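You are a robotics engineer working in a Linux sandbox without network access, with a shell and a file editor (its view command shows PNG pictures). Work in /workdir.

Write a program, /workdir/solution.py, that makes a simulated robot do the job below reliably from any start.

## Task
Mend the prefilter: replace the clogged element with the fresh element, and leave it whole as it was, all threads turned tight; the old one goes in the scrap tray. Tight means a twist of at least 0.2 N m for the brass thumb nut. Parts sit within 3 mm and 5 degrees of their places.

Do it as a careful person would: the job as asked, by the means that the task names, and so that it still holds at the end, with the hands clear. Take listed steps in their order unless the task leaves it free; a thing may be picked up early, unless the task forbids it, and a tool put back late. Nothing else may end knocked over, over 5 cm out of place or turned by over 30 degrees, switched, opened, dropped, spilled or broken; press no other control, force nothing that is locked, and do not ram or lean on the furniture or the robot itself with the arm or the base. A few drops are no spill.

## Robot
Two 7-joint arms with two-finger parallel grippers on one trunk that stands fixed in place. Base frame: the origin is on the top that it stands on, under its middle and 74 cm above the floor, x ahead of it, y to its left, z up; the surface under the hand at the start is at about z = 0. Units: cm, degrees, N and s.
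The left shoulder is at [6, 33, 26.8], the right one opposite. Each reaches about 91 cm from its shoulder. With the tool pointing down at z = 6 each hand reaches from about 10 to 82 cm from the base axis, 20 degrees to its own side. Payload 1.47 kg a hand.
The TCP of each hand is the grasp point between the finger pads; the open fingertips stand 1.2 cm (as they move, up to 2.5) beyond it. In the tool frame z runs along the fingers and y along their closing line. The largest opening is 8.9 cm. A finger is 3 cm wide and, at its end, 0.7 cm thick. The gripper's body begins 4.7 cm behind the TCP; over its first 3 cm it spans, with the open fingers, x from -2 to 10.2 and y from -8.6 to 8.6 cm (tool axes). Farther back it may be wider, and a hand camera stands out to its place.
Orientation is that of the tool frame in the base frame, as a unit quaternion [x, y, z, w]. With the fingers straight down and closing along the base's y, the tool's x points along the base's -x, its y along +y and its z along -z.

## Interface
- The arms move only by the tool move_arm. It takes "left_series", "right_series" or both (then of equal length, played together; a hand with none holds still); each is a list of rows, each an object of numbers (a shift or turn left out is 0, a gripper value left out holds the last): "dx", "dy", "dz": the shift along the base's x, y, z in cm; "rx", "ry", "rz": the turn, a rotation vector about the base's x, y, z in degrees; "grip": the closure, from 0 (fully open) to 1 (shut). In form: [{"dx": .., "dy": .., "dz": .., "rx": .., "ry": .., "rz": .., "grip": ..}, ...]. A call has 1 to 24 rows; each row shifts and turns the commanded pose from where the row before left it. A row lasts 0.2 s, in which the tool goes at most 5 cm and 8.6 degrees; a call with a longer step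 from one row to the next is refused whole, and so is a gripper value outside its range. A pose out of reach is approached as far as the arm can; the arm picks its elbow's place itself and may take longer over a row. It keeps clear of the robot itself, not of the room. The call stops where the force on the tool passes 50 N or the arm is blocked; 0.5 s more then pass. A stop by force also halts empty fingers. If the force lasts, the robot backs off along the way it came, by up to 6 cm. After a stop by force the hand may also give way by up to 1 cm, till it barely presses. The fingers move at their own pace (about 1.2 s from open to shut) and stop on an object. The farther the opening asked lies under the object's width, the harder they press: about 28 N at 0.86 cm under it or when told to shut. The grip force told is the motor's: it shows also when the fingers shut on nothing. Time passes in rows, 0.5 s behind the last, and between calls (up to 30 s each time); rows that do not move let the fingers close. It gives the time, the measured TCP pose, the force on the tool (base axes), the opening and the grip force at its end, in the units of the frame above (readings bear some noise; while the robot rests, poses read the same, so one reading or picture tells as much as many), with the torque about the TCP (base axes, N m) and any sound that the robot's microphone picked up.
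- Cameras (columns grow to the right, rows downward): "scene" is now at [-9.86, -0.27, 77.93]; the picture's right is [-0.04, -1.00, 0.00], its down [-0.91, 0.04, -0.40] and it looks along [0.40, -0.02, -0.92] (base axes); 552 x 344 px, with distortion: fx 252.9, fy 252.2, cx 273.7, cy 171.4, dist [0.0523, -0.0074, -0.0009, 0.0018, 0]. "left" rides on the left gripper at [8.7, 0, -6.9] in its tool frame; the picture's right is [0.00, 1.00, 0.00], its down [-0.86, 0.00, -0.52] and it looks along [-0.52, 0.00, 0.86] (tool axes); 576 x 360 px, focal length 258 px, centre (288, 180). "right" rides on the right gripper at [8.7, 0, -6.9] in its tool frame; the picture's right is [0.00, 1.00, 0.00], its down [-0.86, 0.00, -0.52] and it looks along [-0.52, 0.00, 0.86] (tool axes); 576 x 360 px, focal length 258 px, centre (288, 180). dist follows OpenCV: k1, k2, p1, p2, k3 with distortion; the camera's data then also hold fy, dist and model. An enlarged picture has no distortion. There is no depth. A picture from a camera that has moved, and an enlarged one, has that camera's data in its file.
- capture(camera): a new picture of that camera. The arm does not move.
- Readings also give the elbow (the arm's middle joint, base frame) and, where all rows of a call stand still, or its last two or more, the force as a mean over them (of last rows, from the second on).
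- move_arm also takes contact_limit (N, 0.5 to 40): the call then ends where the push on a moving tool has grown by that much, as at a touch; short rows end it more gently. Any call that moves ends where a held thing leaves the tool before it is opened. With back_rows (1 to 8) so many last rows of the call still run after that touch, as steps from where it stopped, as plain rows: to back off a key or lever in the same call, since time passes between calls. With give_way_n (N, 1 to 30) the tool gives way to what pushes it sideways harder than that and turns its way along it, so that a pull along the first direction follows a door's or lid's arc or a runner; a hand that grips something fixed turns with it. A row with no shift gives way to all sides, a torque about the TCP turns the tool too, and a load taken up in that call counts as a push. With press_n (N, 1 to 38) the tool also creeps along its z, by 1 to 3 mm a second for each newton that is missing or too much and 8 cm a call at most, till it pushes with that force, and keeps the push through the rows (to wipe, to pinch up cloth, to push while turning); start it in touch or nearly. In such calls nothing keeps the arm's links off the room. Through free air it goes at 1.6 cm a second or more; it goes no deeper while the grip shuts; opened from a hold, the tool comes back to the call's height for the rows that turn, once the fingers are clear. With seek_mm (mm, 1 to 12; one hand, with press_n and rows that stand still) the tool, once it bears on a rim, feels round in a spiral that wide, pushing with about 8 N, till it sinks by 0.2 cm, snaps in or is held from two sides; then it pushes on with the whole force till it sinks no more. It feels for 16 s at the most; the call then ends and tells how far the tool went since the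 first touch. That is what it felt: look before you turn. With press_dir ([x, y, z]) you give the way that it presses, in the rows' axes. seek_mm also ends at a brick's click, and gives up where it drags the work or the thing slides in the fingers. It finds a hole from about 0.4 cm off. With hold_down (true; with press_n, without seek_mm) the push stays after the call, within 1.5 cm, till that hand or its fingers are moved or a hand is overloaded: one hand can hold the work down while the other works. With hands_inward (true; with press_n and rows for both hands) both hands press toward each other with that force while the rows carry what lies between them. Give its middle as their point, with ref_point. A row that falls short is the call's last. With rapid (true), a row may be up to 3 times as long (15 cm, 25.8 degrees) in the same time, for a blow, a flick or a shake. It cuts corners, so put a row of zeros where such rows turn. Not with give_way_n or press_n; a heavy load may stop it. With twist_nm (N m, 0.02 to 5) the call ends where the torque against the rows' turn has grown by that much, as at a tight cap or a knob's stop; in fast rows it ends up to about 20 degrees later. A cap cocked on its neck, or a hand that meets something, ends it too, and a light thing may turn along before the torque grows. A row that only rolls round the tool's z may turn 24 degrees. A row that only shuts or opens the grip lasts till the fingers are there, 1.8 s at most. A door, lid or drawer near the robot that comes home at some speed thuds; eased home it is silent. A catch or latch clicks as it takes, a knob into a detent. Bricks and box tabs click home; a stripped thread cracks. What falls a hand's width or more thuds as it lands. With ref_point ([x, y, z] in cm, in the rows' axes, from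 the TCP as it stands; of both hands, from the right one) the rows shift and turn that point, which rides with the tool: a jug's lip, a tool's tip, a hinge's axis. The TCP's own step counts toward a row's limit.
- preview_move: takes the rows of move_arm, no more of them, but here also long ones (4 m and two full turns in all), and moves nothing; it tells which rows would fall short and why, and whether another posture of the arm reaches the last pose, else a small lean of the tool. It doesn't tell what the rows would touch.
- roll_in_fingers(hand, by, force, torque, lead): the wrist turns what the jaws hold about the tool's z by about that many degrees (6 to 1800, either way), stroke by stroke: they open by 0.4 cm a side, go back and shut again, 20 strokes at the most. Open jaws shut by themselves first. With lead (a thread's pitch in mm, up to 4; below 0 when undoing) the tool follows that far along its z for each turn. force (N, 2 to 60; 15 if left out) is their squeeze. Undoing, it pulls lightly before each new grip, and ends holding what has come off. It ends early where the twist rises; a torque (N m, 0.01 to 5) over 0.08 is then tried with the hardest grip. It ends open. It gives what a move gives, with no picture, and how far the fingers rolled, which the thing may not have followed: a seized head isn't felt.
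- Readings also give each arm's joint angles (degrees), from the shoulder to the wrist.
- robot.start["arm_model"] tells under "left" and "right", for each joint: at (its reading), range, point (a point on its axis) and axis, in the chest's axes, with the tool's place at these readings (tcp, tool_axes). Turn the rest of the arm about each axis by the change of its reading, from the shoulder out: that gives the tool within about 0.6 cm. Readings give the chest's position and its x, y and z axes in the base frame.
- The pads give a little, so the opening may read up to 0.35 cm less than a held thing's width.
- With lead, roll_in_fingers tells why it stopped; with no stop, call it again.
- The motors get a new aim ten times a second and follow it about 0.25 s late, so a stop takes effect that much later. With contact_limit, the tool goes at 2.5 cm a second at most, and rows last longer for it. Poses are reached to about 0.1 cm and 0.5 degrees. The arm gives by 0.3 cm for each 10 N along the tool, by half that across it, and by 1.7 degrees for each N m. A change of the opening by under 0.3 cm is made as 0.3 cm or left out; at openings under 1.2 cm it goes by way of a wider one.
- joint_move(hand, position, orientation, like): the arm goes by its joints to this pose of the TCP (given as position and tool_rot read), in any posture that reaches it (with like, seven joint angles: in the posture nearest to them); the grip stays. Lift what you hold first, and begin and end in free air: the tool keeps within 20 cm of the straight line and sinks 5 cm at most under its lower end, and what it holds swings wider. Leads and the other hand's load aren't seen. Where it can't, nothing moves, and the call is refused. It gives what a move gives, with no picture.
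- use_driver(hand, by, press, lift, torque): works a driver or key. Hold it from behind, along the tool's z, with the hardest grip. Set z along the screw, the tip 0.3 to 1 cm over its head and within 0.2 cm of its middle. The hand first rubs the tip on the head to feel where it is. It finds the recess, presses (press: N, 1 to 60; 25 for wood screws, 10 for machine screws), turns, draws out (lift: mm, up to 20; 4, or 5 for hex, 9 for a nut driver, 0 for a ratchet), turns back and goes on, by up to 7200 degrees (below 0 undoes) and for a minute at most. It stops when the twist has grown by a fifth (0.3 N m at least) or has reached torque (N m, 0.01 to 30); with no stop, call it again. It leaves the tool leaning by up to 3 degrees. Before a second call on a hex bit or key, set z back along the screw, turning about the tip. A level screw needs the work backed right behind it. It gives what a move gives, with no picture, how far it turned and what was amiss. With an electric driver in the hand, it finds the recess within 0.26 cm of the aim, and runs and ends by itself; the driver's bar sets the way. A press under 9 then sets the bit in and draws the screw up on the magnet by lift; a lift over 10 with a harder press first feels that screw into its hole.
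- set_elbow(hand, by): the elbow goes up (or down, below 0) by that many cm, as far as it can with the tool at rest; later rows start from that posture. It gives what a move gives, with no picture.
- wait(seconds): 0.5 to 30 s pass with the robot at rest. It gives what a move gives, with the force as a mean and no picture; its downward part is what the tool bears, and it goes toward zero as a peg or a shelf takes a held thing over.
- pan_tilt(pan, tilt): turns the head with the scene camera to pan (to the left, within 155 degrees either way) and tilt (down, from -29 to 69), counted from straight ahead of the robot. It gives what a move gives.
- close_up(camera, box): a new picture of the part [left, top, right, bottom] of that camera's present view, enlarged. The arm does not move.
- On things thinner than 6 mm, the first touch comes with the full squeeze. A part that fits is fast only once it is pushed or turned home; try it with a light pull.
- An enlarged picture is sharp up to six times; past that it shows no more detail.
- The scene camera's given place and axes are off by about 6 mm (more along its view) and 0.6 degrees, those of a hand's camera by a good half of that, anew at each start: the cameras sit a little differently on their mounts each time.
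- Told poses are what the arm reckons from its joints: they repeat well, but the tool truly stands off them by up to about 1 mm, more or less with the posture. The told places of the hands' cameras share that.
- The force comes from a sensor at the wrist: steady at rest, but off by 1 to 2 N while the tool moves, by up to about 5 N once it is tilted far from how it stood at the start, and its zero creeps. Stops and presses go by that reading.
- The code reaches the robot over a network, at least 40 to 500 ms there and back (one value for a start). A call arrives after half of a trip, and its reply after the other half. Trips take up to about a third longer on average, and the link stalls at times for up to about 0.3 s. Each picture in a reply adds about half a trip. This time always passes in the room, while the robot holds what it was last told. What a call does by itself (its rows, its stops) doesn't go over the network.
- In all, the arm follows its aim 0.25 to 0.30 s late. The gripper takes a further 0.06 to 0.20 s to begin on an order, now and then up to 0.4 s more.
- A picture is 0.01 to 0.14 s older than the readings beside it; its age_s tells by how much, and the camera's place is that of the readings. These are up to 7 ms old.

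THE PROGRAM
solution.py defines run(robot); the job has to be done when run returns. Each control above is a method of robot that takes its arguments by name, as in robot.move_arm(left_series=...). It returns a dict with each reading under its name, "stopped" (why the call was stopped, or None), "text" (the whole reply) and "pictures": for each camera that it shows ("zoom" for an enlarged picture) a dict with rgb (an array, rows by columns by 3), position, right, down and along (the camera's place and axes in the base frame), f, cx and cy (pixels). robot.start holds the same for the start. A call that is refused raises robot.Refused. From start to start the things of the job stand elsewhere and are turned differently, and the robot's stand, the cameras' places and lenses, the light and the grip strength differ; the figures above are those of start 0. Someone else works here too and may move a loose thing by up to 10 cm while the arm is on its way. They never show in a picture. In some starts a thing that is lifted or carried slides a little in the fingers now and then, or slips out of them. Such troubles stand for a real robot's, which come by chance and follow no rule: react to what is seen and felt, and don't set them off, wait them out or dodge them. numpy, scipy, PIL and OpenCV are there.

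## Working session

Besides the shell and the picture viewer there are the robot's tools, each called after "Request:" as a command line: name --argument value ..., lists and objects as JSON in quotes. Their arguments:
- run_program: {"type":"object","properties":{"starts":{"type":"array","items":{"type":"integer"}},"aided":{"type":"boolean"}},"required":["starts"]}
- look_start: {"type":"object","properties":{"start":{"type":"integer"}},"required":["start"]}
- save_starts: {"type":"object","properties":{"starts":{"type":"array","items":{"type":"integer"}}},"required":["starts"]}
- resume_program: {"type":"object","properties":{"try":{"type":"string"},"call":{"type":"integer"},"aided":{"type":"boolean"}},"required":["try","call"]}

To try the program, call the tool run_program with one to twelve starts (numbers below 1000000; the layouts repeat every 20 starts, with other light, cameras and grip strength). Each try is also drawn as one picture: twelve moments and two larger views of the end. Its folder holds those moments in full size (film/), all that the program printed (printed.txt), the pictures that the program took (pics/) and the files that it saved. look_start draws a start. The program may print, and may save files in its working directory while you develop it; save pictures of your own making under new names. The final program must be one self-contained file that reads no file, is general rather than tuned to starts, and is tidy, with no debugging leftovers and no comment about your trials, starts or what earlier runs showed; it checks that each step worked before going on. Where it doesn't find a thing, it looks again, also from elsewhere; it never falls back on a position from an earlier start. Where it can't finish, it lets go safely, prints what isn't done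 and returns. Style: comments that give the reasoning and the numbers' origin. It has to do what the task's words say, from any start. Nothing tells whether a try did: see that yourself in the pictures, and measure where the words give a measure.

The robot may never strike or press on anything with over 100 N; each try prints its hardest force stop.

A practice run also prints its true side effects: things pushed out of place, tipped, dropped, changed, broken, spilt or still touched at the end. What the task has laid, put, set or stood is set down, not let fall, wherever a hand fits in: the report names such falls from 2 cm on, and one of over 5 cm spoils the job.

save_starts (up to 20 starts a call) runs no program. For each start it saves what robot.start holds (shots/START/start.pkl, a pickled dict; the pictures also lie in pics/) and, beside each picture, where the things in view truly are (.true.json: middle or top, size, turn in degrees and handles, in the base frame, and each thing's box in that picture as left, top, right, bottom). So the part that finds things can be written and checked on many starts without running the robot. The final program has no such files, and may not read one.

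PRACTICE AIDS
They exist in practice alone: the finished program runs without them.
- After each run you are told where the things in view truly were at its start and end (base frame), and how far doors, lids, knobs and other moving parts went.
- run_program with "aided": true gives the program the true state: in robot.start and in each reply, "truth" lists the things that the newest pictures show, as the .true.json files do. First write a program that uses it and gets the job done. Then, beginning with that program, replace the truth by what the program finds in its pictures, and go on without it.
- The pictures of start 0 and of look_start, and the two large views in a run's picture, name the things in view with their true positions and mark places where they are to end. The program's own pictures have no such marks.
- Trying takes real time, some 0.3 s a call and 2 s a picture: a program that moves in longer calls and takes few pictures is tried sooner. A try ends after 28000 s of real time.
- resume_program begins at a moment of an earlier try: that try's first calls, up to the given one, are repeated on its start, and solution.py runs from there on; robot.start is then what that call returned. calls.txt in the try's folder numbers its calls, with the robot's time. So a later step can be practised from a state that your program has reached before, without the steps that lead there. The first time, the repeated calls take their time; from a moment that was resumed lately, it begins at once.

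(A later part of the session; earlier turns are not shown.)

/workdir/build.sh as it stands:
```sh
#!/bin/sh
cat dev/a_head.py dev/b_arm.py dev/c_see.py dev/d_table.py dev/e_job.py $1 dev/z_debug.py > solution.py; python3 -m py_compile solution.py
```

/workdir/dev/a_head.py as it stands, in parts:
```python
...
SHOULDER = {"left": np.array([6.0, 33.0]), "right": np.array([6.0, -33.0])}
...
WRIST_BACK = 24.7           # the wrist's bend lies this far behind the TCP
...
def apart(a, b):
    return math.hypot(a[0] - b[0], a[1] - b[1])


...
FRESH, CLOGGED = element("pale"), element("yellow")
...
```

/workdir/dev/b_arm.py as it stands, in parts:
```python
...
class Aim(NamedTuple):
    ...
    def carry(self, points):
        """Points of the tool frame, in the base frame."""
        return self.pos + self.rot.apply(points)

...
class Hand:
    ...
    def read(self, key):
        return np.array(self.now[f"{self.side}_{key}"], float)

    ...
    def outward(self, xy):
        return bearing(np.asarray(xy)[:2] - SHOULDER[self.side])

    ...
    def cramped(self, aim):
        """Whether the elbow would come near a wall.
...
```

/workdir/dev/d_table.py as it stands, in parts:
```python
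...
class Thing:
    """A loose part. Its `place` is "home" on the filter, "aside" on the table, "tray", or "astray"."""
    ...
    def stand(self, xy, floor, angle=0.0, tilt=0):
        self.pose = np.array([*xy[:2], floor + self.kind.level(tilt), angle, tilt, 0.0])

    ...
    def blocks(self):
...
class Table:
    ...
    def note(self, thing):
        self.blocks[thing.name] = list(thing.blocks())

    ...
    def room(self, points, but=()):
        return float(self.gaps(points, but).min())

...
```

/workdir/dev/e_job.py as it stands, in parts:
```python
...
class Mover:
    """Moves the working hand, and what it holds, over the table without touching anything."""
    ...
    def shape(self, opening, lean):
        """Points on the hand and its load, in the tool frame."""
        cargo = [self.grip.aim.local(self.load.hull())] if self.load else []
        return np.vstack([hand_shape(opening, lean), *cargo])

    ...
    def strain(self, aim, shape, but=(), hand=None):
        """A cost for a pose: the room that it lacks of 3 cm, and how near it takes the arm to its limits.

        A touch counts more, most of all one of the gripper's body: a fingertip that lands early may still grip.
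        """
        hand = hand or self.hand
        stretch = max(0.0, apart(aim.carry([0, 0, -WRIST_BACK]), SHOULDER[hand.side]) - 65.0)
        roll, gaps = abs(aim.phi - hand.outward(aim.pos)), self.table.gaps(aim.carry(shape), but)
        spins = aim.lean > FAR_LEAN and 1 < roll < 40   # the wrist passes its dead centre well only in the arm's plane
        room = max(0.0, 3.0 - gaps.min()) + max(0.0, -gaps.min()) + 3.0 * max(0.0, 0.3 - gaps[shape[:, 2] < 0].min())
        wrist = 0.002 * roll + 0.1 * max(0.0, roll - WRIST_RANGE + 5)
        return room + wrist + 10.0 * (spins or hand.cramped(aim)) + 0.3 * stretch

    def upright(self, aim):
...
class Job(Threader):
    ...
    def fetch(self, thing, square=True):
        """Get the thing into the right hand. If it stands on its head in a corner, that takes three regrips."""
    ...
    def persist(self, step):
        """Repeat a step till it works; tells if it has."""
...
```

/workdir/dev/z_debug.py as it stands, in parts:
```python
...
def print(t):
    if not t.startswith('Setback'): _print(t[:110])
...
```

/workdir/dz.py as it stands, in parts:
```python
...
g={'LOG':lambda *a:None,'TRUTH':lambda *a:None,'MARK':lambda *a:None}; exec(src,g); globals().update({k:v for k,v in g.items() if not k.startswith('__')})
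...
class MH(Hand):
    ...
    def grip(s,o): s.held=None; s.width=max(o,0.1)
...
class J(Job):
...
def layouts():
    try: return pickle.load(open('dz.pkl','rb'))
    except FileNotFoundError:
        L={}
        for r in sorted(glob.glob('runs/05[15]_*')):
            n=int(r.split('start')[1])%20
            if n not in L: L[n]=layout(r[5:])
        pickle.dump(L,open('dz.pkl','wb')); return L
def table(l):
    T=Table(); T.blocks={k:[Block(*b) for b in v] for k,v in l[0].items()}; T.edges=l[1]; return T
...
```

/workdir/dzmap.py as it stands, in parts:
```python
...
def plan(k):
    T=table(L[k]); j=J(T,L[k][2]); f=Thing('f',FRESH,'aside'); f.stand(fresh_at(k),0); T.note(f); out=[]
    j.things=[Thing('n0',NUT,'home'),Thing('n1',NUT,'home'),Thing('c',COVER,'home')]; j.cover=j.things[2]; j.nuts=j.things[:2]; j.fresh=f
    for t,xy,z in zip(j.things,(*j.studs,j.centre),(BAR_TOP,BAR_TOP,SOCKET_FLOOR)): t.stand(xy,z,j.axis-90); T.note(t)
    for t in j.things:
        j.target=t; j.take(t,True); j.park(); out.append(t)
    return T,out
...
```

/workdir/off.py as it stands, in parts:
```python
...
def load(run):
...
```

```bash
cd /workdir && python3 - <<'E'
p='dev/e_job.py'; s=open(p).read()
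a='''        return room + wrist + 10.0 * (spins or hand.cramped(aim)) + 0.3 * stretch
'''
b='''        reach = 0.3 * max(0.0, stretch - 65.0) + 2.0 * max(0.0, stretch - 68.5)     # at 70 cm the arm is straight
        return room + wrist + reach + 10.0 * (spins or hand.cramped(aim))
'''
assert a in s; s=s.replace(a,b)
a='''        stretch = max(0.0, apart(aim.carry([0, 0, -WRIST_BACK]), SHOULDER[hand.side]) - 65.0)
'''
b='''        stretch = apart(aim.carry([0, 0, -WRIST_BACK]), SHOULDER[hand.side])
'''
assert a in s; s=s.replace(a,b)
open(p,'w').write(s)
E
cat dev/inj.py; echo ------; cat dev/inj2.py; echo -----; cat dev/inj3.py; echo ----; cat dzreal.py | head -60
```

```text
# ======== fault injection (practice only) ========
import random
_INJ = {"rng": None, "step": 0, "n": 0, "plan": None}
_play = Hand.play
def _play_inj(self, rows, **options):
    if _INJ["rng"] is None:
        rng = _INJ["rng"] = random.Random(int(self.robot.start["pictures"]["scene"]["rgb"].sum()) + 1)
        _INJ["plan"] = set(rng.sample([2, 3, 5, 6, 8, 9], 2) + [rng.choice([4, 7])])
    rng = _INJ["rng"]
    moving = sum(abs(r.get(k, 0)) for r in rows for k in ("dx", "dy", "dz")) > 4
    across = sum(abs(r.get(k, 0)) for r in rows for k in ("dx", "dy")) > 4
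    if self.held and _INJ["n"] in _INJ["plan"] and _INJ["step"] < 1 and moving and not options and (across or rng.random() < 0.3):
        _INJ["step"] += 1
        k = rng.randrange(len(rows))
        held, self.held = self.held, None
        rows = [dict(r) for r in rows[:k + 4]]; rows[k]["grip"] = closure(held + 2.5)
        _play(self, rows + [{}] * 3, **options)
        LOG("INJECT", self.pos, self.pose.lean)
        self.held = held
        return _play(self, [{"grip": closure(held - 0.6)}])
    return _play(self, rows, **options)
Hand.play = _play_inj
------


# ======== fault injection (practice only) ========
import random
_INJ = {"rng": None, "step": 0, "n": 0, "plan": None}
_play = Hand.play
def _play_inj(self, rows, **options):
    if _INJ["rng"] is None:
        rng = _INJ["rng"] = random.Random(int(self.robot.start["pictures"]["scene"]["rgb"].sum()) + 1)
        _INJ["plan"] = set([rng.choice([5, 6]), 4, 7])
    rng = _INJ["rng"]
    moving = sum(abs(r.get(k, 0)) for r in rows for k in ("dx", "dy", "dz")) > 4
    across = sum(abs(r.get(k, 0)) for r in rows for k in ("dx", "dy")) > 4
    if self.held and _INJ["n"] in _INJ["plan"] and _INJ["step"] < 1 and moving and not options and (across or rng.random() < 0.3):
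        _INJ["step"] += 1
        k = rng.randrange(len(rows))
        held, self.held = self.held, None
        rows = [dict(r) for r in rows[:k + 4]]; rows[k]["grip"] = closure(held + 2.5)
        _play(self, rows + [{}] * 3, **options)
        LOG("INJECT", self.pos, self.pose.lean)
        self.held = held
        return _play(self, [{"grip": closure(held - 0.6)}])
    return _play(self, rows, **options)
Hand.play = _play_inj
-----


# ======== fault injection (practice only) ========
import random
_INJ = {"rng": None, "step": 0, "n": 0, "plan": None}
_play = Hand.play
def _play_inj(self, rows, **options):
    if _INJ["rng"] is None:
        rng = _INJ["rng"] = random.Random(int(self.robot.start["pictures"]["scene"]["rgb"].sum()) + 1)
        _INJ["plan"] = set([rng.choice([5, 6]), 4, 7])
    rng = _INJ["rng"]
    moving = sum(abs(r.get(k, 0)) for r in rows for k in ("dx", "dy", "dz")) > 4
    across = sum(abs(r.get(k, 0)) for r in rows for k in ("dx", "dy")) > 4
    if self.held and _INJ["n"] in _INJ["plan"] and _INJ["step"] < 1 and moving and not options and (across or rng.random() < 0.3):
        _INJ["step"] += 1
        k = rng.randrange(len(rows))
        held, self.held = self.held, None
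        rows = [dict(r) for r in rows[:k + 4]]; rows[k]["grip"] = closure(held + 2.5)
        _play(self, rows + [{}] * 3, **options)
        LOG("INJECT", self.pos, self.pose.lean)
        self.held = held
        return _play(self, [{"grip": closure(held - 0.6)}])
    return _play(self, rows, **options)
Hand.play = _play_inj

_go = Mover.go_over
def _go2(self, *a, **k):
    def peek(tag):
        if self.load and self.grip.turn:
            self.robot.capture(camera=self.hand.side); LOG("PEEK", tag, self.hand.pose.lean, self.hand.width, TRUTH(self.load, self.hand.pos), self.hand.pos)
    peek("lifted"); r = _go(self, *a, **k); peek("over"); return r
Mover.go_over = _go2
_lg = Handler.let_go
def _lg2(self, place):
    if self.grip.turn:
        self.robot.capture(camera=self.hand.side); LOG("PEEK touch", self.hand.pose.lean, self.hand.width, TRUTH(self.load, self.hand.pos), self.hand.pos)
    _lg(self, place)
Handler.let_go = _lg2
----
from dz import *
from dzmap import plan, fresh_at
import copy
L=layouts(); rng=np.random.default_rng(int(sys.argv[1])); which=sys.argv[2]; t0=time.time(); out=[]; P={}
while time.time()-t0<float(sys.argv[3]):
    k=rng.choice(list(L))
    if k not in P: P[k]=plan(k)
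    T0,parked=P[k]; T=table(L[k]); T.blocks=dict(T0.blocks); j=J(T,L[k][2]); i=2 if which=='COVER' else rng.integers(2)
    goal={'FRESH':fresh_at(k),'CLOGGED':j.tray.xy}.get(which,parked[i].xy)
    if which!='CLOGGED':
        del T.blocks['f']; o=Thing('old',CLOGGED,'tray'); o.stand(j.tray.xy,0.4); T.note(o)
    if which in('NUT','COVER'): del T.blocks[parked[i].name]
    if which=='NUT': c=Thing('c',COVER,'home'); c.stand(j.centre,SOCKET_FLOOR,j.axis-90); T.note(c)
    kind=g[which]; t=Thing('x',kind,'astray'); j.target=t
    for _ in range(50):
        slip=rng.random()<0.6; s=rng.random() if slip else 1
        xy=j.centre+s*(goal-j.centre)+rng.uniform(3,16 if slip else 12)*unit(rng.uniform(0,360)); tilt=int(rng.choice(kind.rests)) if slip or rng.random()<.4 else 0
        t.stand(xy,0.0,rng.uniform(-180,180),tilt); h=t.hull()
        if T.room(h,('walls',))>-0.3 and T.edge_gaps(h).min()>-1.5: break
    ang=t.pose[3]; g['print']=lambda m:j.story.append(m[9:28]); ok=j.persist(lambda:j.fetch(t,which!='CLOGGED')); story=[str(s).replace(' ','').replace("'",'') for s in j.story]
    out.append((k,xy,ang,tilt,ok,story[:1] if j.attempt==0 else story))
    if not ok or j.attempt>1: print('OK ' if ok else 'BAD',k,xy,round(ang),tilt,' '.join(story[:14]),flush=True)
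pickle.dump(out,open(f'/tmp/dz_{which}_r{sys.argv[1]}.pkl','wb')); print(len(out),sum(not o[4] for o in out))
```

```bash
cd /workdir && ./build.sh && (for w in NUT COVER; do python3 dzreal.py 5 $w 200 2>&1 | tail -6 | cut -c1-260; done > /tmp/a.txt &  for w in FRESH CLOGGED; do python3 dzreal.py 5 $w 200 2>&1 | tail -6 | cut -c1-260; done > /tmp/b.txt; wait); cat /tmp/a.txt /tmp/b.txt; ./build.sh dev/inj.py
```

```text
Still running in the background as job /tmp/bash_jobs.1000/9734a5c853f0 (pid 15637).
```

```bash
cat /tmp/bash_jobs.1000/9734a5c853f0/stdout /tmp/bash_jobs.1000/9734a5c853f0/stderr; cd /workdir; grep -c INJECT solution.py
```

```text
23 0
OK  13 [43.4 -5.1] -57 180 (r,86,-15,77,1.9) put[36.-0.]L62r-0.8 putcollides put[34.-2.]L62r-0.8 putcollides put[32.-5.]L62r0.5 (r,22,0,0.0,3.6) put[40.-17.]L-0r4.3 (r,0,-33,90,4.4) put[41.17.]L57r1.1 (r,0,0,0.0,5.1)
40 0
OK  1 [33.7 19.3] 69 180 (r,-38,-15,77,1.7) put[30.22.]L62r-0.5 putcollides put[30.24.]L62r-0.6 putcollides put[43.15.]L62r-0.1 putcollides put[42.15.]L62r0.2 (r,45,0,0,3.2) put[38.-14.]L-0r3.4 (r,0,-33,90,3.9) put[51.-5.]L57r3.6 (r,0,45,0,3.5) put[46.-7.]L45r
22 0
BAD 15 [ 12.1 -24.8] 3 180 theplaceisoutof theplaceisoutof theplaceisoutof theplaceisoutof drag theplaceisoutof drag theplaceisoutof drag theplaceisoutof drag theplaceisoutof drag theplaceisoutof
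88 1
1
```

```bash
cd /workdir && cat dz.py | head -90; python3 - <<'E'
import pickle
for w in ('NUT','COVER','FRESH','CLOGGED'):
    o=pickle.load(open(f'/tmp/dz_{w}_r5.pkl','rb'))
    print(w,[(i,x[0],x[1].round(2),round(x[2],1),x[3]) for i,x in enumerate(o) if any('collid' in s for s in x[5])])
E
```

```text
"""offline dead-zone test of the planning: kinematic mock of the arm"""
import sys, pickle, glob, re, math, numpy as np, time
from show import data
np.set_printoptions(suppress=True,precision=1,linewidth=200)
src=''.join(open('/workdir/dev/'+f).read() for f in ['a_head.py','b_arm.py','c_see.py','d_table.py','e_job.py'])
g={'LOG':lambda *a:None,'TRUTH':lambda *a:None,'MARK':lambda *a:None}; exec(src,g); globals().update({k:v for k,v in g.items() if not k.startswith('__')})
class R:
    class Refused(Exception): pass
    start=pickle.load(open('shots/0/start.pkl','rb'))
class MH(Hand):
    width=4.0; swung=False; force=np.zeros(3); joints=np.zeros(7)
    pos=property(lambda s:s.aim); rot=property(lambda s:s.aim_rot)
    def __init__(s,job,side):
        s.robot,s.side,s.wall_gaps,s.now,s.job,s.held=R,side,job.table.wall_gaps,R.start,job,None
        s.put(Aim(np.array([30.,-14,42]),38.) if side=='right' else Mover.LEFT_WAY[-1])
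    def put(s,a): s.aim,s.aim_rot=a.pos.copy(),a.rot
    def ok(s,a):
        w=a.carry([0,0,-WRIST_BACK]); out=apart(w,SHOULDER[s.side]); up=w[2]-SHOULDER_HEIGHT
        if math.hypot(out-WRIST_OFFSET,up)>62.5 or abs(a.phi-s.outward(a.pos))>135: return False
        if s.side=='left' and np.linalg.norm(np.linspace(SHOULDER['left'],a.pos[:2],20)-[30,-14],axis=1).min()<17: return False
        return True
    def reaches(s,way):
        way=[s.pose,*way]; return all(s.ok(a.toward(b,t)) for a,b in zip(way,way[1:]) for t in (.33,.67,1))
    def head_for(s,goal,opening=None):
        p=s.pose; s.put(max((p.toward(goal,t) for t in np.linspace(0,1,11) if t==0 or s.ok(p.toward(goal,t))),key=lambda a:-np.linalg.norm(a.pos-goal.pos)))
    def repose(s,a):
        if not s.posture(a): raise OutOfReach('no posture')
        s.put(a)
    def settle(s,a): pass
    def raise_elbow(s): pass
    def play(s,*a,**k): pass
    def grip(s,o): s.held=None; s.width=max(o,0.1)
    def feel(s,pos,limit,step=0.4):
        j=s.job; p=s.pose._replace(pos=np.array(pos,float))
        if limit==3.0:
            p=p._replace(pos=p.pos+[0,0,1.3]); s.aim=p.pos; T=j.table; pts=p.carry(j.shape(j.grip.opening,p.lean))
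            room=min(T.room(pts,('tray','walls'))+0.6,T.wall_gaps(pts).min()+1.5)
            j.story.append(f'put{p.pos[:2].round()}L{p.lean:.0f}r{room:.1f}'.replace(' ',''))
            if room<0: raise Trouble('put collides')
            return True
        if limit==6.0:
            pts=p.carry(hand_shape(j.trying.opening,p.lean)); T=j.table
            room=min(T.room(pts,(j.target.name,'tray','walls','leaflet'))+0.6,T.blocks and min(b.gap(pts).min() for b in T.blocks['leaflet'])+1.0,T.wall_gaps(pts).min()+1.5)
            j.story.append((s.side[0],round(p.phi-s.outward(p.pos)),round(p.lean),j.trying.turn,round(float(room),1)))
            if room<0: raise Trouble('collides')
        s.aim=p.pos; return False
class J(Job):
    def __init__(s,table,studs):
        s.robot,s.table,s.studs,s.attempt,s.blocked,s.load,s.grip,s.story=R,table,studs,0,[],None,None,[]
        s.left,s.right=MH(s,'left'),MH(s,'right'); s.hand=s.right; s.things=[]; s.cover=s.fresh=Thing('c',COVER,'aside')
        s.right.put(Aim(np.array([28.,0,17.3]),56.))
    def locate(s,t): s.table.note(t)
    def search_tray(s,*a): pass
    def drag(s,n): s.story.append('drag')
    def centred(s,t,grip): return grip
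    def lower(s,pos): s.hand.aim=np.array(pos,float)
    def hold(s,t,grip): s.hand.width=grip.width; Job.hold(s,t,grip)
    trying=property(lambda s:s.target.misses[-1])
def layout(run):
    D=data(run); log=open(f'/workdir/runs/{run}/log.txt').read()
    nums=lambda s:np.array([float(x) for x in re.findall(r'-?\d+\.\d+',s)])
    st=nums([l for l in log.split('\n') if ' studs ' in l][0].split('studs')[1])[:4].reshape(2,2)
    sv=nums([l for l in log.split('\n') if ' survey ' in l][0].split('survey')[1])
    tr=nums([l for l in log.split('\n') if ' tray (' in l][0].split('tray')[1])
    T=Table(); v=View(D[0][1],T.screens); T.chart(v.placed(v.origin+sv[-3:],v.axes)); T.note_filter(list(st)); T.note_tray(tr[:2],tr[2])
    return {k:[tuple(b) for b in v] for k,v in T.blocks.items()},T.edges,list(st)
def layouts():
    try: return pickle.load(open('dz.pkl','rb'))
    except FileNotFoundError:
        L={}
        for r in sorted(glob.glob('runs/05[15]_*')):
            n=int(r.split('start')[1])%20
            if n not in L: L[n]=layout(r[5:])
        pickle.dump(L,open('dz.pkl','wb')); return L
def table(l):
    T=Table(); T.blocks={k:[Block(*b) for b in v] for k,v in l[0].items()}; T.edges=l[1]; return T
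def trial(l,kind,xy,ang,tilt,full):
    T=table(l); t=Thing('x',kind,'astray'); t.stand(xy,0.0,ang,tilt); j=J(T,l[2]); j.target=t
    def step():
        if full: j.fetch(t)
        else: j.lift(t); j.park() if full is None else None
    out=[]; g['print']=lambda m:j.story.append(m[9:28])
    j.ATTEMPTS=8
    return j.persist(step),j.story
if __name__=='__main__':
    L=layouts(); rng=np.random.default_rng(int(sys.argv[1])); name=sys.argv[2]; kind=g[name]; t0=time.time(); n=bad=0
    full={'take':False,'park':None,'full':True}[sys.argv[4]]; near=sys.argv[5] if len(sys.argv)>5 else ''
    while time.time()-t0<float(sys.argv[3]):
        k=rng.choice(list(L)); T=table(L[k]); xy=np.array([32.,2.])+rng.uniform(-32,32,2); ang=rng.uniform(-180,180); tilt=rng.choice(kind.rests)
        t=Thing('x',kind,'astray'); t.stand(xy,0.0,ang,tilt); h=t.hull()
NUT []
COVER [(13, np.int64(13), array([43.38, -5.15]), np.float64(-57.0), 180)]
FRESH [(6, np.int64(1), array([33.74, 19.35]), np.float64(69.2), 180)]
CLOGGED []
```

```bash
cd /workdir && cat > t46.py <<'E'
from dz import *
from dzmap import plan
L=layouts()
def case(which,k,xy,ang,tilt):
    T0,parked=plan(k); T=table(L[k]); T.blocks=dict(T0.blocks); j=J(T,L[k][2])
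    del T.blocks['f']; o=Thing('old',CLOGGED,'tray'); o.stand(j.tray.xy,0.4); T.note(o)
    if which=='COVER': del T.blocks[parked[2].name]
    t=Thing('x',g[which],'astray'); j.target=t; t.stand(xy,0.0,ang,tilt)
    go=Mover.go_over
    def go2(s,goals,*a,**kw):
        i=go(s,goals,*a,**kw)
        if s.load:
            sh=s.shape(s.grip.opening,goals[0].lean)
            print('chosen',i,[(tuple(x.pos[:2].round()),round(x.phi-s.hand.outward(x.pos)),round(s.strain(x,sh,('tray',)),1),round(s.table.room(x.carry(sh),('tray',)),1)) for x in goals[:i+2]][-8:])
        return i
    J.go_over=go2
    g['print']=lambda m:j.story.append(m[9:28]); ok=j.persist(lambda:j.fetch(t)); print(ok,j.story)
case('FRESH',1,np.array([33.74,19.35]),69.2,180)
case('COVER',13,np.array([43.38,-5.15]),-57,180)
E
python3 t46.py | sed 's/np.float64//g' | cut -c1-420
```

```text
chosen 0 [(((30.0), (22.0)), 60, (4.0), 0.0), (((38.0), (-14.0)), 0, (11.5), 1.5)]
chosen 0 [(((30.0), (24.0)), 60, (2.6), 0.5), (((38.0), (-14.0)), 0, (11.5), 1.5)]
chosen 1 [(((38.0), (-14.0)), 0, (11.5), 1.5), (((43.0), (15.0)), 45, (2.7), 0.4), (((43.0), (18.0)), -90, (3.2), 0.5)]
chosen 0 [(((42.0), (15.0)), 45, (2.1), 1.0), (((38.0), (-14.0)), 0, (11.5), 1.5)]
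chosen 0 [(((38.0), (-14.0)), 0, (0.2), 2.8), (((33.0), (-18.0)), 0, (0.0), 4.1)]
chosen 0 [(((51.0), (-5.0)), 0, (0.0), 3.0), (((30.0), (-20.0)), -78, (1.8), 1.4)]
chosen 0 [(((46.0), (-7.0)), 0, (0.0), 3.5), (((48.0), (-4.0)), 0, (0.1), 2.9)]
True [('r', -38, -15, 77, 1.7), 'put[30.22.]L62r-0.5', 'put collides', 'put[30.24.]L62r-0.6', 'put collides', 'put[43.15.]L62r-0.1', 'put collides', 'put[42.15.]L62r0.2', ('r', 45, 0, 0, 3.2), 'put[38.-14.]L-0r3.4', ('r', 0, -33, 90, 3.9), 'put[51.-5.]L57r3.6', ('r', 0, 45, 0, 3.5), 'put[46.-7.]L45r4.1', ('r', 75, 0, 0.0, 4.0)]
chosen 0 [(((30.0), (26.0)), 0, (0.0), 4.6), (((30.0), (26.0)), 15, (0.0), 5.4)]
chosen 0 [(((37.0), (24.0)), 0, (0.1), 2.9), (((37.0), (24.0)), 15, (0.1), 2.9)]
chosen 0 [(((34.0), (-2.0)), 0, (0.0), 4.3), (((34.0), (-2.0)), 15, (0.0), 5.8)]
chosen 0 [(((36.0), (-0.0)), -92, (3.9), 0.0), (((33.0), (-3.0)), -93, (3.7), 0.1)]
chosen 0 [(((34.0), (-2.0)), -92, (3.6), 0.1), (((35.0), (-1.0)), -107, (4.5), 0.1)]
chosen 0 [(((32.0), (-5.0)), -78, (2.7), 0.4), (((35.0), (-5.0)), -62, (3.0), 0.2)]
chosen 0 [(((40.0), (-17.0)), 97, (0.4), 2.8), (((37.0), (-18.0)), 97, (0.2), 3.2)]
chosen 0 [(((41.0), (17.0)), -91, (1.1), 2.1), (((44.0), (20.0)), -76, (0.2), 3.0)]
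True [('r', 86, -15, 77, 1.9), 'put[36.-0.]L62r-0.8', 'put collides', 'put[34.-2.]L62r-0.8', 'put collides', 'put[32.-5.]L62r0.5', ('r', 22, 0, 0.0, 3.6), 'put[40.-17.]L-0r4.3', ('r', 0, -33, 90, 4.4), 'put[41.17.]L57r1.1', ('r', 0, 0, 0.0, 5.1)]
```

Request:
run_program --starts '[335,340,341,343,344,346,347,348,349,350,353,356]' --aided true

```text
start 335: the program ran to its end; ended at 769 s after 353 calls; force stops 0; side effects: none; picture: runs/062_start335/film.png
truly, at the start (base frame, cm): fresh element middle [19.3, 12.0, 2.5], turned -70.0 degrees; filter cover middle [23.0, 6.7, 7.7], turned -135.0 degrees; brass thumb nut middle [26.4, 10.1, 12.3], turned -135.0 degrees; brass thumb nut middle [19.6, 3.3, 12.3], turned -135.0 degrees; clogged element middle [23.0, 6.7, 6.5], turned -135.0 degrees; scrap top [13.8, -15.2, 0.4], turned -135.0 degrees; leaflet middle [49.8, 6.3, 13.3], turned -130.0 degrees
truly, at the end (base frame, cm): fresh element middle [19.3, 12.0, 2.5], turned -70.0 degrees; filter cover middle [23.0, 6.7, 7.7], turned -135.0 degrees; brass thumb nut middle [-5.6, 8.2, 0.9], turned -69.0 degrees; brass thumb nut middle [23.5, -6.1, 0.9], turned -139.0 degrees; clogged element middle [23.0, 6.7, 6.5], turned -135.0 degrees; scrap top [13.8, -15.2, 0.4], turned -135.0 degrees; leaflet middle [49.8, 6.3, 13.3], turned -130.0 degrees; scrap tray middle [13.8, -15.2, 1.1], turned -135.0 degrees
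Not done: take the second nut off; take the cover off; put the clogged element in the tray; fit the fresh elem

start 340: the program ran to its end; ended at 1500 s after 880 calls; force stops 0; side effects: none; picture: runs/062_start340/film.png
truly, at the start (base frame, cm): fresh element middle [31.3, 3.0, 2.5], turned 113.0 degrees; filter cover middle [26.5, 10.2, 7.7], turned -135.0 degrees; brass thumb nut middle [29.9, 13.6, 12.3], turned -135.0 degrees; brass thumb nut middle [23.1, 6.9, 12.3], turned -135.0 degrees; clogged element middle [26.5, 10.2, 6.5], turned -135.0 degrees; scrap top [17.3, -11.7, 0.4], turned -135.0 degrees; leaflet middle [65.2, 19.3, 13.3], turned -156.0 degrees; scrap tray middle [17.3, -11.7, 1.1], turned -135.0 degrees
truly, at the end (base frame, cm): fresh element middle [26.5, 10.2, 6.5], turned 82.0 degrees; filter cover middle [26.6, 10.3, 7.7], turned -135.0 degrees; brass thumb nut middle [63.0, 29.9, 1.3], turned 165.0 degrees; brass thumb nut middle [23.1, 6.9, 12.3], turned 111.0 degrees; clogged element middle [17.3, -11.6, 2.9], turned -59.0 degrees; scrap top [17.3, -11.6, 0.4], turned -135.0 degrees; scrap tray middle [17.3, -11.6, 1.1], turned -135.0 degrees
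Not done: fit the second nut; tighten the nuts; see that the clogged element is still in the tray.

start 341: the program ran to its end; ended at 3013 s after 1363 calls; force stops 0; side effects: none; picture: runs/062_start341/film.png
truly, at the start (base frame, cm): fresh element middle [19.2, 19.4, 2.5], turned 123.0 degrees; filter cover middle [26.5, 10.3, 7.7], turned -135.0 degrees; brass thumb nut middle [29.9, 13.6, 12.3], turned -135.0 degrees; brass thumb nut middle [23.1, 6.9, 12.3], turned -135.0 degrees; clogged element middle [26.5, 10.3, 6.5], turned -135.0 degrees; scrap top [17.3, -11.7, 0.4], turned -135.0 degrees; leaflet middle [66.2, 17.6, 13.3], turned -120.0 degrees
truly, at the end (base frame, cm): fresh element middle [26.6, 10.3, 6.5], turned -64.0 degrees; filter cover middle [26.5, 10.3, 7.7], turned 45.0 degrees; brass thumb nut middle [29.9, 13.6, 12.3], turned -77.0 degrees; brass thumb nut middle [23.1, 6.9, 12.3], turned 3.0 degrees; clogged element middle [17.5, -11.7, 2.9], turned -58.0 degrees; scrap top [17.3, -11.7, 0.4], turned -135.0 degrees; scrap tray middle [17.3, -11.7, 1.1], turned -135.0 degrees
The filter is mended.

start 343: the program ran to its end; ended at 2442 s after 1405 calls; force stops 0; side effects: none; picture: runs/062_start343/film.png
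truly, at the start (base frame, cm): fresh element middle [32.2, 0.4, 2.5], turned -172.0 degrees; filter cover middle [26.5, 10.2, 7.7], turned -135.0 degrees; brass thumb nut middle [29.9, 13.6, 12.3], turned -135.0 degrees; brass thumb nut middle [23.1, 6.9, 12.3], turned -135.0 degrees; clogged element middle [26.5, 10.2, 6.5], turned -135.0 degrees; scrap top [17.3, -11.7, 0.4], turned -135.0 degrees; leaflet middle [55.4, 2.8, 13.3], turned -135.0 degrees; scrap tray middle [17.3, -11.7, 1.1], turned -135.0 degrees
truly, at the end (base frame, cm): fresh element middle [26.5, 10.2, 6.5], turned 138.0 degrees; filter cover middle [26.5, 10.2, 7.7], turned 44.0 degrees; brass thumb nut middle [29.9, 13.6, 12.3], turned -38.0 degrees; brass thumb nut middle [23.1, 6.9, 12.3], turned 46.0 degrees; clogged element middle [17.3, -11.5, 2.9], turned -57.0 degrees; scrap top [17.3, -11.7, 0.4], turned -135.0 degrees; scrap tray middle [17.3, -11.7, 1.1], turned -135.0 degrees
The filter is mended.

start 344: the program ran to its end; ended at 1636 s after 766 calls; force stops 0; side effects: none; picture: runs/062_start344/film.png
truly, at the start (base frame, cm): fresh element middle [17.1, 0.8, 2.5], turned 151.0 degrees; filter cover middle [26.5, 10.3, 7.7], turned -135.0 degrees; brass thumb nut middle [29.9, 13.6, 12.3], turned -135.0 degrees; brass thumb nut middle [23.1, 6.9, 12.3], turned -135.0 degrees; clogged element middle [26.5, 10.3, 6.5], turned -135.0 degrees; scrap top [17.3, -11.7, 0.4], turned -135.0 degrees; leaflet middle [61.3, 20.1, 13.3], turned -121.0 degrees; scrap tray middle [17.3, -11.7, 1.1], turned -135.0 degrees
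truly, at the end (base frame, cm): fresh element middle [26.6, 10.3, 6.5], turned 137.0 degrees; filter cover middle [26.6, 10.3, 7.7], turned -135.0 degrees; brass thumb nut middle [29.9, 13.6, 12.3], turned -64.0 degrees; brass thumb nut middle [23.1, 6.9, 12.3], turned 71.0 degrees; clogged element middle [17.5, -11.7, 2.9], turned -87.0 degrees; scrap top [17.3, -11.6, 0.4], turned -135.0 degrees; scrap tray middle [17.3, -11.6, 1.1], turned -135.0 degrees
The filter is mended.

start 346: the program ran to its end; ended at 567 s after 319 calls; force stops 0; side effects: none; picture: runs/062_start346/film.png
truly, at the start (base frame, cm): fresh element middle [33.3, 12.9, 2.5], turned -24.0 degrees; filter cover middle [23.0, 6.7, 7.7], turned -135.0 degrees; brass thumb nut middle [26.4, 10.1, 12.3], turned -135.0 degrees; brass thumb nut middle [19.6, 3.3, 12.3], turned -135.0 degrees; clogged element middle [23.0, 6.7, 6.5], turned -135.0 degrees; scrap top [13.4, -10.5, 0.4], turned -148.0 degrees; leaflet middle [60.8, 10.7, 13.3], turned -126.0 degrees; scrap tray middle [13.4, -10.5, 1.1], turned -148.0 degrees
truly, at the end (base frame, cm): fresh element middle [33.3, 12.9, 2.5], turned -24.0 degrees; filter cover middle [23.0, 6.7, 7.7], turned -135.0 degrees; brass thumb nut middle [26.4, 10.1, 12.3], turned -135.0 degrees; clogged element middle [23.0, 6.7, 6.5], turned -135.0 degrees; scrap top [13.4, -10.5, 0.4], turned -148.0 degrees; scrap tray middle [13.4, -10.5, 1.1], turned -148.0 degrees
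Not done: take the first nut off; take the second nut off; take the cover off; put the clogged element in the

start 347: the program ran to its end; ended at 694 s after 406 calls; force stops 0; side effects: sf nut on the floor; picture: runs/062_start347/film.png
truly, at the start (base frame, cm): fresh element middle [16.4, 9.5, 2.5], turned 180.0 degrees; filter cover middle [26.5, 10.2, 7.7], turned -135.0 degrees; brass thumb nut middle [29.9, 13.6, 12.3], turned -135.0 degrees; brass thumb nut middle [23.1, 6.9, 12.3], turned -135.0 degrees; clogged element middle [26.5, 10.2, 6.5], turned -135.0 degrees; scrap top [15.9, -4.9, 0.4], turned -132.0 degrees; leaflet middle [58.0, 6.0, 13.3], turned -138.0 degrees; scrap tray middle [15.9, -4.9, 1.1], turned -132.0 degrees
truly, at the end (base frame, cm): fresh element middle [16.4, 9.5, 2.5], turned 180.0 degrees; filter cover middle [26.5, 10.3, 7.7], turned -135.0 degrees; brass thumb nut middle [86.4, 20.2, -73.1], turned -95.0 degrees; brass thumb nut middle [29.6, -7.4, 0.9], turned -63.0 degrees; clogged element middle [26.5, 10.2, 6.5], turned -135.0 degrees; scrap top [15.9, -4.9, 0.4], turned -132.0 degrees; scrap tray middle [15.9, -4.9, 1.1], turned -132.0 degrees
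Not done: take the second nut off; take the cover off; put the clogged element in the tray; fit the fresh elem

start 348: the program ran to its end; ended at 1661 s after 974 calls; force stops 0; side effects: none; picture: runs/062_start348/film.png
truly, at the start (base frame, cm): fresh element middle [31.4, -1.1, 2.5], turned -61.0 degrees; filter cover middle [30.1, 13.8, 7.7], turned -135.0 degrees; brass thumb nut middle [33.4, 17.2, 12.3], turned -135.0 degrees; brass thumb nut middle [26.7, 10.4, 12.3], turned -135.0 degrees; clogged element middle [30.1, 13.8, 6.5], turned -135.0 degrees; scrap top [20.9, -8.1, 0.4], turned -135.0 degrees; scrap tray middle [20.9, -8.1, 1.1], turned -135.0 degrees; leaflet middle [60.7, 11.5, 13.3], turned -144.0 degrees
truly, at the end (base frame, cm): fresh element middle [30.1, 13.8, 6.5], turned -71.0 degrees; filter cover middle [30.1, 13.8, 7.7], turned 45.0 degrees; brass thumb nut middle [33.4, 17.2, 12.3], turned -167.0 degrees; brass thumb nut middle [26.7, 10.4, 12.3], turned 171.0 degrees; clogged element middle [20.9, -8.0, 2.9], turned -61.0 degrees; scrap top [20.9, -8.1, 0.4], turned -135.0 degrees; scrap tray middle [20.9, -8.1, 1.1], turned -135.0 degrees
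The filter is mended.

start 349: the program ran to its end; ended at 818 s after 424 calls; force stops 0; side effects: sf nut on the floor; picture: runs/062_start349/film.png
truly, at the start (base frame, cm): fresh element middle [27.4, -4.0, 2.5], turned -52.0 degrees; filter cover middle [26.5, 10.2, 7.7], turned -135.0 degrees; brass thumb nut middle [29.9, 13.6, 12.3], turned -135.0 degrees; brass thumb nut middle [23.1, 6.9, 12.3], turned -135.0 degrees; clogged element middle [26.5, 10.2, 6.5], turned -135.0 degrees; scrap top [17.3, -11.7, 0.4], turned -135.0 degrees; leaflet middle [64.6, 17.2, 13.3], turned -125.0 degrees; scrap tray middle [17.3, -11.7, 1.1], turned -135.0 degrees
truly, at the end (base frame, cm): fresh element middle [27.4, -4.0, 2.5], turned -52.0 degrees; filter cover middle [26.5, 10.2, 7.7], turned -135.0 degrees; brass thumb nut middle [-68.3, -27.0, -72.7], turned 95.0 degrees; brass thumb nut middle [35.5, -1.4, 0.9], turned 163.0 degrees; clogged element middle [26.5, 10.2, 6.5], turned -135.0 degrees; scrap top [17.3, -11.7, 0.4], turned -135.0 degrees; scrap tray middle [17.3, -11.7, 1.1], turned -135.0 degrees
Not done: take the second nut off; take the cover off; put the clogged element in the tray; fit the fresh elem

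start 350: the program ran to its end; ended at 1359 s after 727 calls; force stops 0; side effects: none; picture: runs/062_start350/film.png
truly, at the start (base frame, cm): fresh element middle [11.3, 10.2, 2.5], turned 146.0 degrees; filter cover middle [33.6, 17.3, 7.7], turned -135.0 degrees; brass thumb nut middle [37.0, 20.7, 12.3], turned -135.0 degrees; brass thumb nut middle [30.2, 13.9, 12.3], turned -135.0 degrees; clogged element middle [33.6, 17.3, 6.5], turned -135.0 degrees; scrap top [24.4, -4.6, 0.4], turned -135.0 degrees; leaflet middle [56.4, 13.6, 13.3], turned -149.0 degrees; scrap tray middle [24.4, -4.6, 1.1], turned -135.0 degrees
truly, at the end (base frame, cm): fresh element middle [33.5, 17.3, 6.5], turned 61.0 degrees; filter cover middle [33.6, 17.2, 7.7], turned 45.0 degrees; brass thumb nut middle [37.0, 20.7, 12.3], turned -31.0 degrees; brass thumb nut middle [30.2, 13.9, 12.3], turned -66.0 degrees; clogged element middle [24.7, -5.1, 2.9], turned -63.0 degrees; scrap top [24.6, -5.3, 0.4], turned -137.0 degrees; scrap tray middle [24.6, -5.3, 1.1], turned -137.0 degrees
The filter is mended.

start 353: the program ran to its end; ended at 1387 s after 653 calls; force stops 0; side effects: none; picture: runs/062_start353/film.png
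truly, at the start (base frame, cm): fresh element middle [37.7, 16.0, 2.5], turned 89.0 degrees; filter cover middle [26.5, 10.3, 7.7], turned -135.0 degrees; brass thumb nut middle [29.9, 13.6, 12.3], turned -135.0 degrees; brass thumb nut middle [23.1, 6.9, 12.3], turned -135.0 degrees; clogged element middle [26.5, 10.3, 6.5], turned -135.0 degrees; scrap top [21.1, -6.0, 0.4], turned 110.0 degrees; scrap tray middle [21.1, -6.0, 1.1], turned 110.0 degrees; leaflet middle [65.3, 15.3, 13.3], turned -139.0 degrees
truly, at the end (base frame, cm): fresh element middle [26.5, 10.2, 6.5], turned 87.0 degrees; filter cover middle [26.5, 10.3, 7.7], turned -135.0 degrees; brass thumb nut middle [29.9, 13.6, 12.3], turned -166.0 degrees; brass thumb nut middle [23.1, 6.9, 12.3], turned 11.0 degrees; clogged element middle [21.3, -5.9, 2.9], turned -160.0 degrees; scrap top [21.1, -6.0, 0.4], turned 110.0 degrees; scrap tray middle [21.1, -6.0, 1.1], turned 110.0 degrees
The filter is mended.

start 356: the program ran to its end; ended at 1719 s after 927 calls; force stops 0; side effects: none; picture: runs/062_start356/film.png
truly, at the start (base frame, cm): fresh element middle [32.7, 2.3, 2.5], turned -5.0 degrees; filter cover middle [23.0, 6.7, 7.7], turned -135.0 degrees; brass thumb nut middle [26.4, 10.1, 12.3], turned -135.0 degrees; brass thumb nut middle [19.6, 3.3, 12.3], turned -135.0 degrees; clogged element middle [23.0, 6.7, 6.5], turned -135.0 degrees; scrap top [12.7, -6.8, 0.4], turned -43.0 degrees; leaflet middle [57.1, 4.5, 13.3], turned -139.0 degrees
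truly, at the end (base frame, cm): fresh element middle [23.0, 6.7, 6.5], turned 1.0 degrees; filter cover middle [23.0, 6.7, 7.7], turned 45.0 degrees; brass thumb nut middle [26.4, 10.1, 12.3], turned -83.0 degrees; brass thumb nut middle [19.6, 3.3, 12.3], turned -170.0 degrees; clogged element middle [11.5, -7.8, 2.0], turned -55.0 degrees; scrap top [11.3, -7.9, 0.4], turned -46.0 degrees
The filter is mended.
```

```bash
cd /workdir && python3 sm.py 062 700 | cut -c1-800
```

```text
== 062_start335  353  768.3 Not done: take the second nut off; take the cover off; put the clogged
||p | 
  120 DROP(23,19,18) ex-100!(23,19,0.9,t0) [193 the second nut is not in sight] ex-100!(23,19,0.9,t0) [270 the second nut is not in sight] ex-100!(23,19,0.9,t0) [346 the second nut is not in sight]
== 062_start340  880 1500.1 Not done: fit the second nut; tighten the nuts; see that the clogged e
||p | p | G 
  139 DROP(33,7,24) ex-3!(31,13,10.2,t34) ex-11!(32,13,3.9,t97) ex-12!(27,9,10.2,t-1) ex+25!(49,-6,3.6,t180) g ex+14t130 ex+16t130 g p | G p ex+23 | ex-30!(28,8,5.6,t90) ex-13!(26,9,6.5,t1) ex+29 G i ex+22 | ex+16t130 g40 p ex+16t89 g90 p ex+38 G i | ex+31 G 
  461 DROP(29,-5,18) ex+31 G i | ex+31 G 
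  548 DROP(30,14,18) ex-100!(30,14,0.9,t0) ex-29!(30,14,11.4,t90) exL-5t90 [652 the second nut is not in sight] ex-100!(30,14,0.9,t0) ex-26!(30,14,11.6,t50) exL-5!(63,30,2.0,t90 e0.7 t90) [765 the second nut is not in sight] ex-100!(30,14,0.9,t0) ex-30!(30,14,11.5,t45) exL-0!(63,30,1.9,t66 e0.8 t90) [874 the second nut is not in sight]
== 062_start341 1363 3012.7 The filter is mended.
||p | p | G p | G p ex+22 | ex+29 G 
  208 DROP(26,10,20) ex-16!(26,10,6.5,t86) ex-11!(27,9,6.6,t0) ex+25t89 g p ex+27t89 g90 <285  (14.79 -7.60 39.59) (71.40 54.40 -2.60 80.00 -61.80 68.10 129.8> p <286  (14.79 -7.60 39.59) (71.40 54.40 -2.60 80.00 -61.80 68.10 129.7> ex+29 G i ex+20 | ex+35 G 
  347 DROP(27,10,24) ex-4!(26,11,4.6,t87) ex-8!(27,9,7.7,t-1) ex+23t90 [388 something is in the fingers' way] ex+21t90 [412 something is in the fingers' way] ex+22t90 [4 ...... ose is out of reach] ex+23t90 ex+27t90 g90 p ex+22 ex+38 G i | ex+30 G 
  971 DROP(41,11,18) ex-100!(41,11,0.9,t0) ex+29!(56,21,0.8,t180) g pL ex+27!(36,3,1.0,t178) g77 p ex+20t90 g p ex+20t90 g90 p ex+32 G i | ex+32 G i i i ||ex+22 |
== 062_start343 1405 2441.8 The filter is mended.
||ex-100!(28,25,0.9,t0) ex+9t90 g <127 right hand out of reach, approached as far as the arm can: row 2> [244 the place is out of reach] <245 right hand out of reach, approached as far as the arm can: row 1> <246 right hand out of reach, approached as far as the arm can: row 1> <247 right hand out of reach, approached as far as the arm can: row 1> <248 right hand out of reach, approached as far as the arm can: row 1> <249 right hand out of reach, approached as f ...... , approached as far as the arm can: row 1> ex+22t90 g p ex+25t90 g90 <1219  (14.20 -7.40 39.60) (72.80 54.40 -2.40 81.70 -61.80 67.90 131.6> p <1220  (14.20 -7.40 39.60) (72.80 54.40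 -2.40 81.70 -61.80 67.80 131.6> ex+30 G i ||ex+25 |
== 062_start344  766 1635.9 The filter is mended.
||
  79 DROP(28,11,18) ex-29!(31,9,2.5,t90) ex+10!(26,10,11.8,t0 e0.5 t180) ex+25t180 g77 p | p | G 
  179 DROP(26,10,24) ex+19 g p | G p ex+23 | ex+30 G 
  270 DROP(26,10,20) ex+21 g p ex+30 G i ex+20 | ex+32 G i | ex+22t90 g p ex+20t90 g90 p ex+32 G i i i i i i i [491 the first nut does not go in] p ex+29 G i | ex+30 G i ||ex+23 |
== 062_start346  319  566.7 Not done: take the first nut off; take the second nut off; take the co
||
  74 DROP(29,21,18) ex-100!(29,21,0.9,t0) [146 the first nut is not in sight] ex-100!(29,21,0.9,t0) [230 the first nut is not in sight] ex-100!(29,21,0.9,t0) [312 the first nut is not in sight]
== 062_start347  406  694.0 Not done: take the second nut off; take the cover off; put the clogged
||p | 
  119 DROP(29,20,18) ex-100!(29,20,0.9,t0) [209 the second nut is not in sight] ex-100!(29,20,0.9,t0) [306 the second nut is not in sight] ex-100!(29,20,0.9,t0) [400 the second nut is not in sight]
== 062_start348  974 1661.1 The filter is mended.
||
  79 DROP(17,10,18) ex-100!(17,10,0.9,t0) ex+30t180 g p | p | G 
  191 DROP(43,21,24) ex-22!(39,18,2.4,t91) ex+24!(39,-5,3.6,t179) g p | G p ex+21!(21,-8,2.8,t0) | ex+30!(31,-1,2.5,t0) G i ex+20!(30,14,6.5,t0) | ex+20!(14,8,3.7,t181) g77 p ex+21!(18,5,2.4,t87) g90 p ex+31!(32,0,3.6,t-1) G i | ex+27!(29,-21,0.9,t180) g77 p+0.6 ex+27t50 ex+27t50 g50 p ex+31 G i i i | ex+30 G 
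  605 DROP(33,17,18) ex-100!(33,17,0.9,t0) ex-100!(33,17,11.3,t0) ex+21t90 <643  (17.3 ...... .40 15.40 65.80 73.40)> [765 the place is out of reach] <767 right hand out of reach, approached as far as the arm can: row 1> <768 right hand out of reach, approached as far as the arm can: row 1> p ex+22t90 g90 p ex+33 G i ||ex+22 |
== 062_start349  424  817.9 Not done: take the second nut off; take the cover off; put the clogged
||p | 
  125 DROP(29,18,18) ex-100!(29,18,0.9,t0) ex-100!(30,14,11.3,t0) [220 the second nut is not in sight] ex-100!(29,18,0.9,t0) ex-100!(30,14,11.3,t0) [320 the second nut is not in sight] ex-100!(29,18,0.9,t0) ex-31!(30,14,11.5,t50) [418 the second nut is not in sight]
== 062_start350  727 1359.0 The filter is mended.
||p | 
  122 DROP(31,26,18) ex-100!(31,26,0.9,t0) ex-26!(36,16,11.6,t90) ex+23!(7,24,0.8,t180) g <181 right hand out of reach, approached as far as the arm can: row 5> p | G 
  212 DROP(20,9,24) ex-21!(16,11,3.6,t-2) ex+20t180 g p | G p ex+21!(25,-5,2.9,t0) | ex+30!(11,10,2.6,t0) G i ex+12!(34,17,6.5,t-1) | ex+19!(19,7,3.6,t179) g77 p ex+19t90 g90 p ex+35 G i | ex+16 G 
  444 DROP(34,-12,24) ex+30 G i | ex+29t180 g77 p ex+22t90 g90 p ex+33 G i ||ex+20 |
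== 062_start353  653 1386.6 The filter is mended.
||p | p | G 
  140 DROP(34,-2,24) ex+34 G p | G p ex+22 | ex-100!(8,1,1.6,t90) ex+28 G i ex+21 | ex+36 G i | ex+31 G 
  332 DROP(25,9,18) ex-26!(28,12,12.0,t50 e0.4 t0) ex-7!(28,11,12.9,t90 e0.8 t0) ex+29 g p ex+31 G i | ex+30 G 
  474 DROP(30,25,18) ex+23t90 ex+25t90 g90 <510  (14.01 -6.92 38.69) (73.50 56.40 -2.80 78.20 -61.20 68.10 129.7> p <511  (14.01 -6.92 38.69) (73.50 56.40 -2.80 78.20 -61.20 68.10 129.7> <512  (12.10 -6.99 39.99) (77.10 53.60 -1.30 77.9 ...... > <513 right hand out of reach, approached as far as the arm can: row 4> <514 right hand out of reach, approached as far as the arm can: row 1> <515 right hand out of reach, approached as far as the arm can: row 1> ex+31 G i ||ex+23 |
== 062_start356  927 1718.4 The filter is mended.
||
  78 DROP(27,-6,18) ex-100!(27,-6,0.9,t0) ex+19t90 [109 something is in the fingers' way] ex+21t90 [143 something is in the fingers' way] ex+21t90 ex+21t90 g pL | p | G 
  269 DROP(31,18,24) ex-15!(27,14,3.7,t125) ex+18t31 g p | G 
  329 DROP(15,-1,26) ex+20t56 [348 something is in the fingers' way] ex+18t56 [378 something is in the fingers' way] ex+20t56 g pL ex+24t89 g p ex+22t89 | ex+27 [483 the fresh element is no longer where it was seen] ex-100!(33,2,2.5,t0) ex+30 G i ex+21 | ex+21t90 g90 p ex+33 G i | ex+22t90 g p ex+22t90 g p ex+22t90 g p ex+23t90 <691  (18.20 -8.49 38.60) (61.60 56.60 9.90 38.80 -1.00 101.50 24.90)> g90 p ex+32 G i i i | ex+31 G i ||ex+23t89 |
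```

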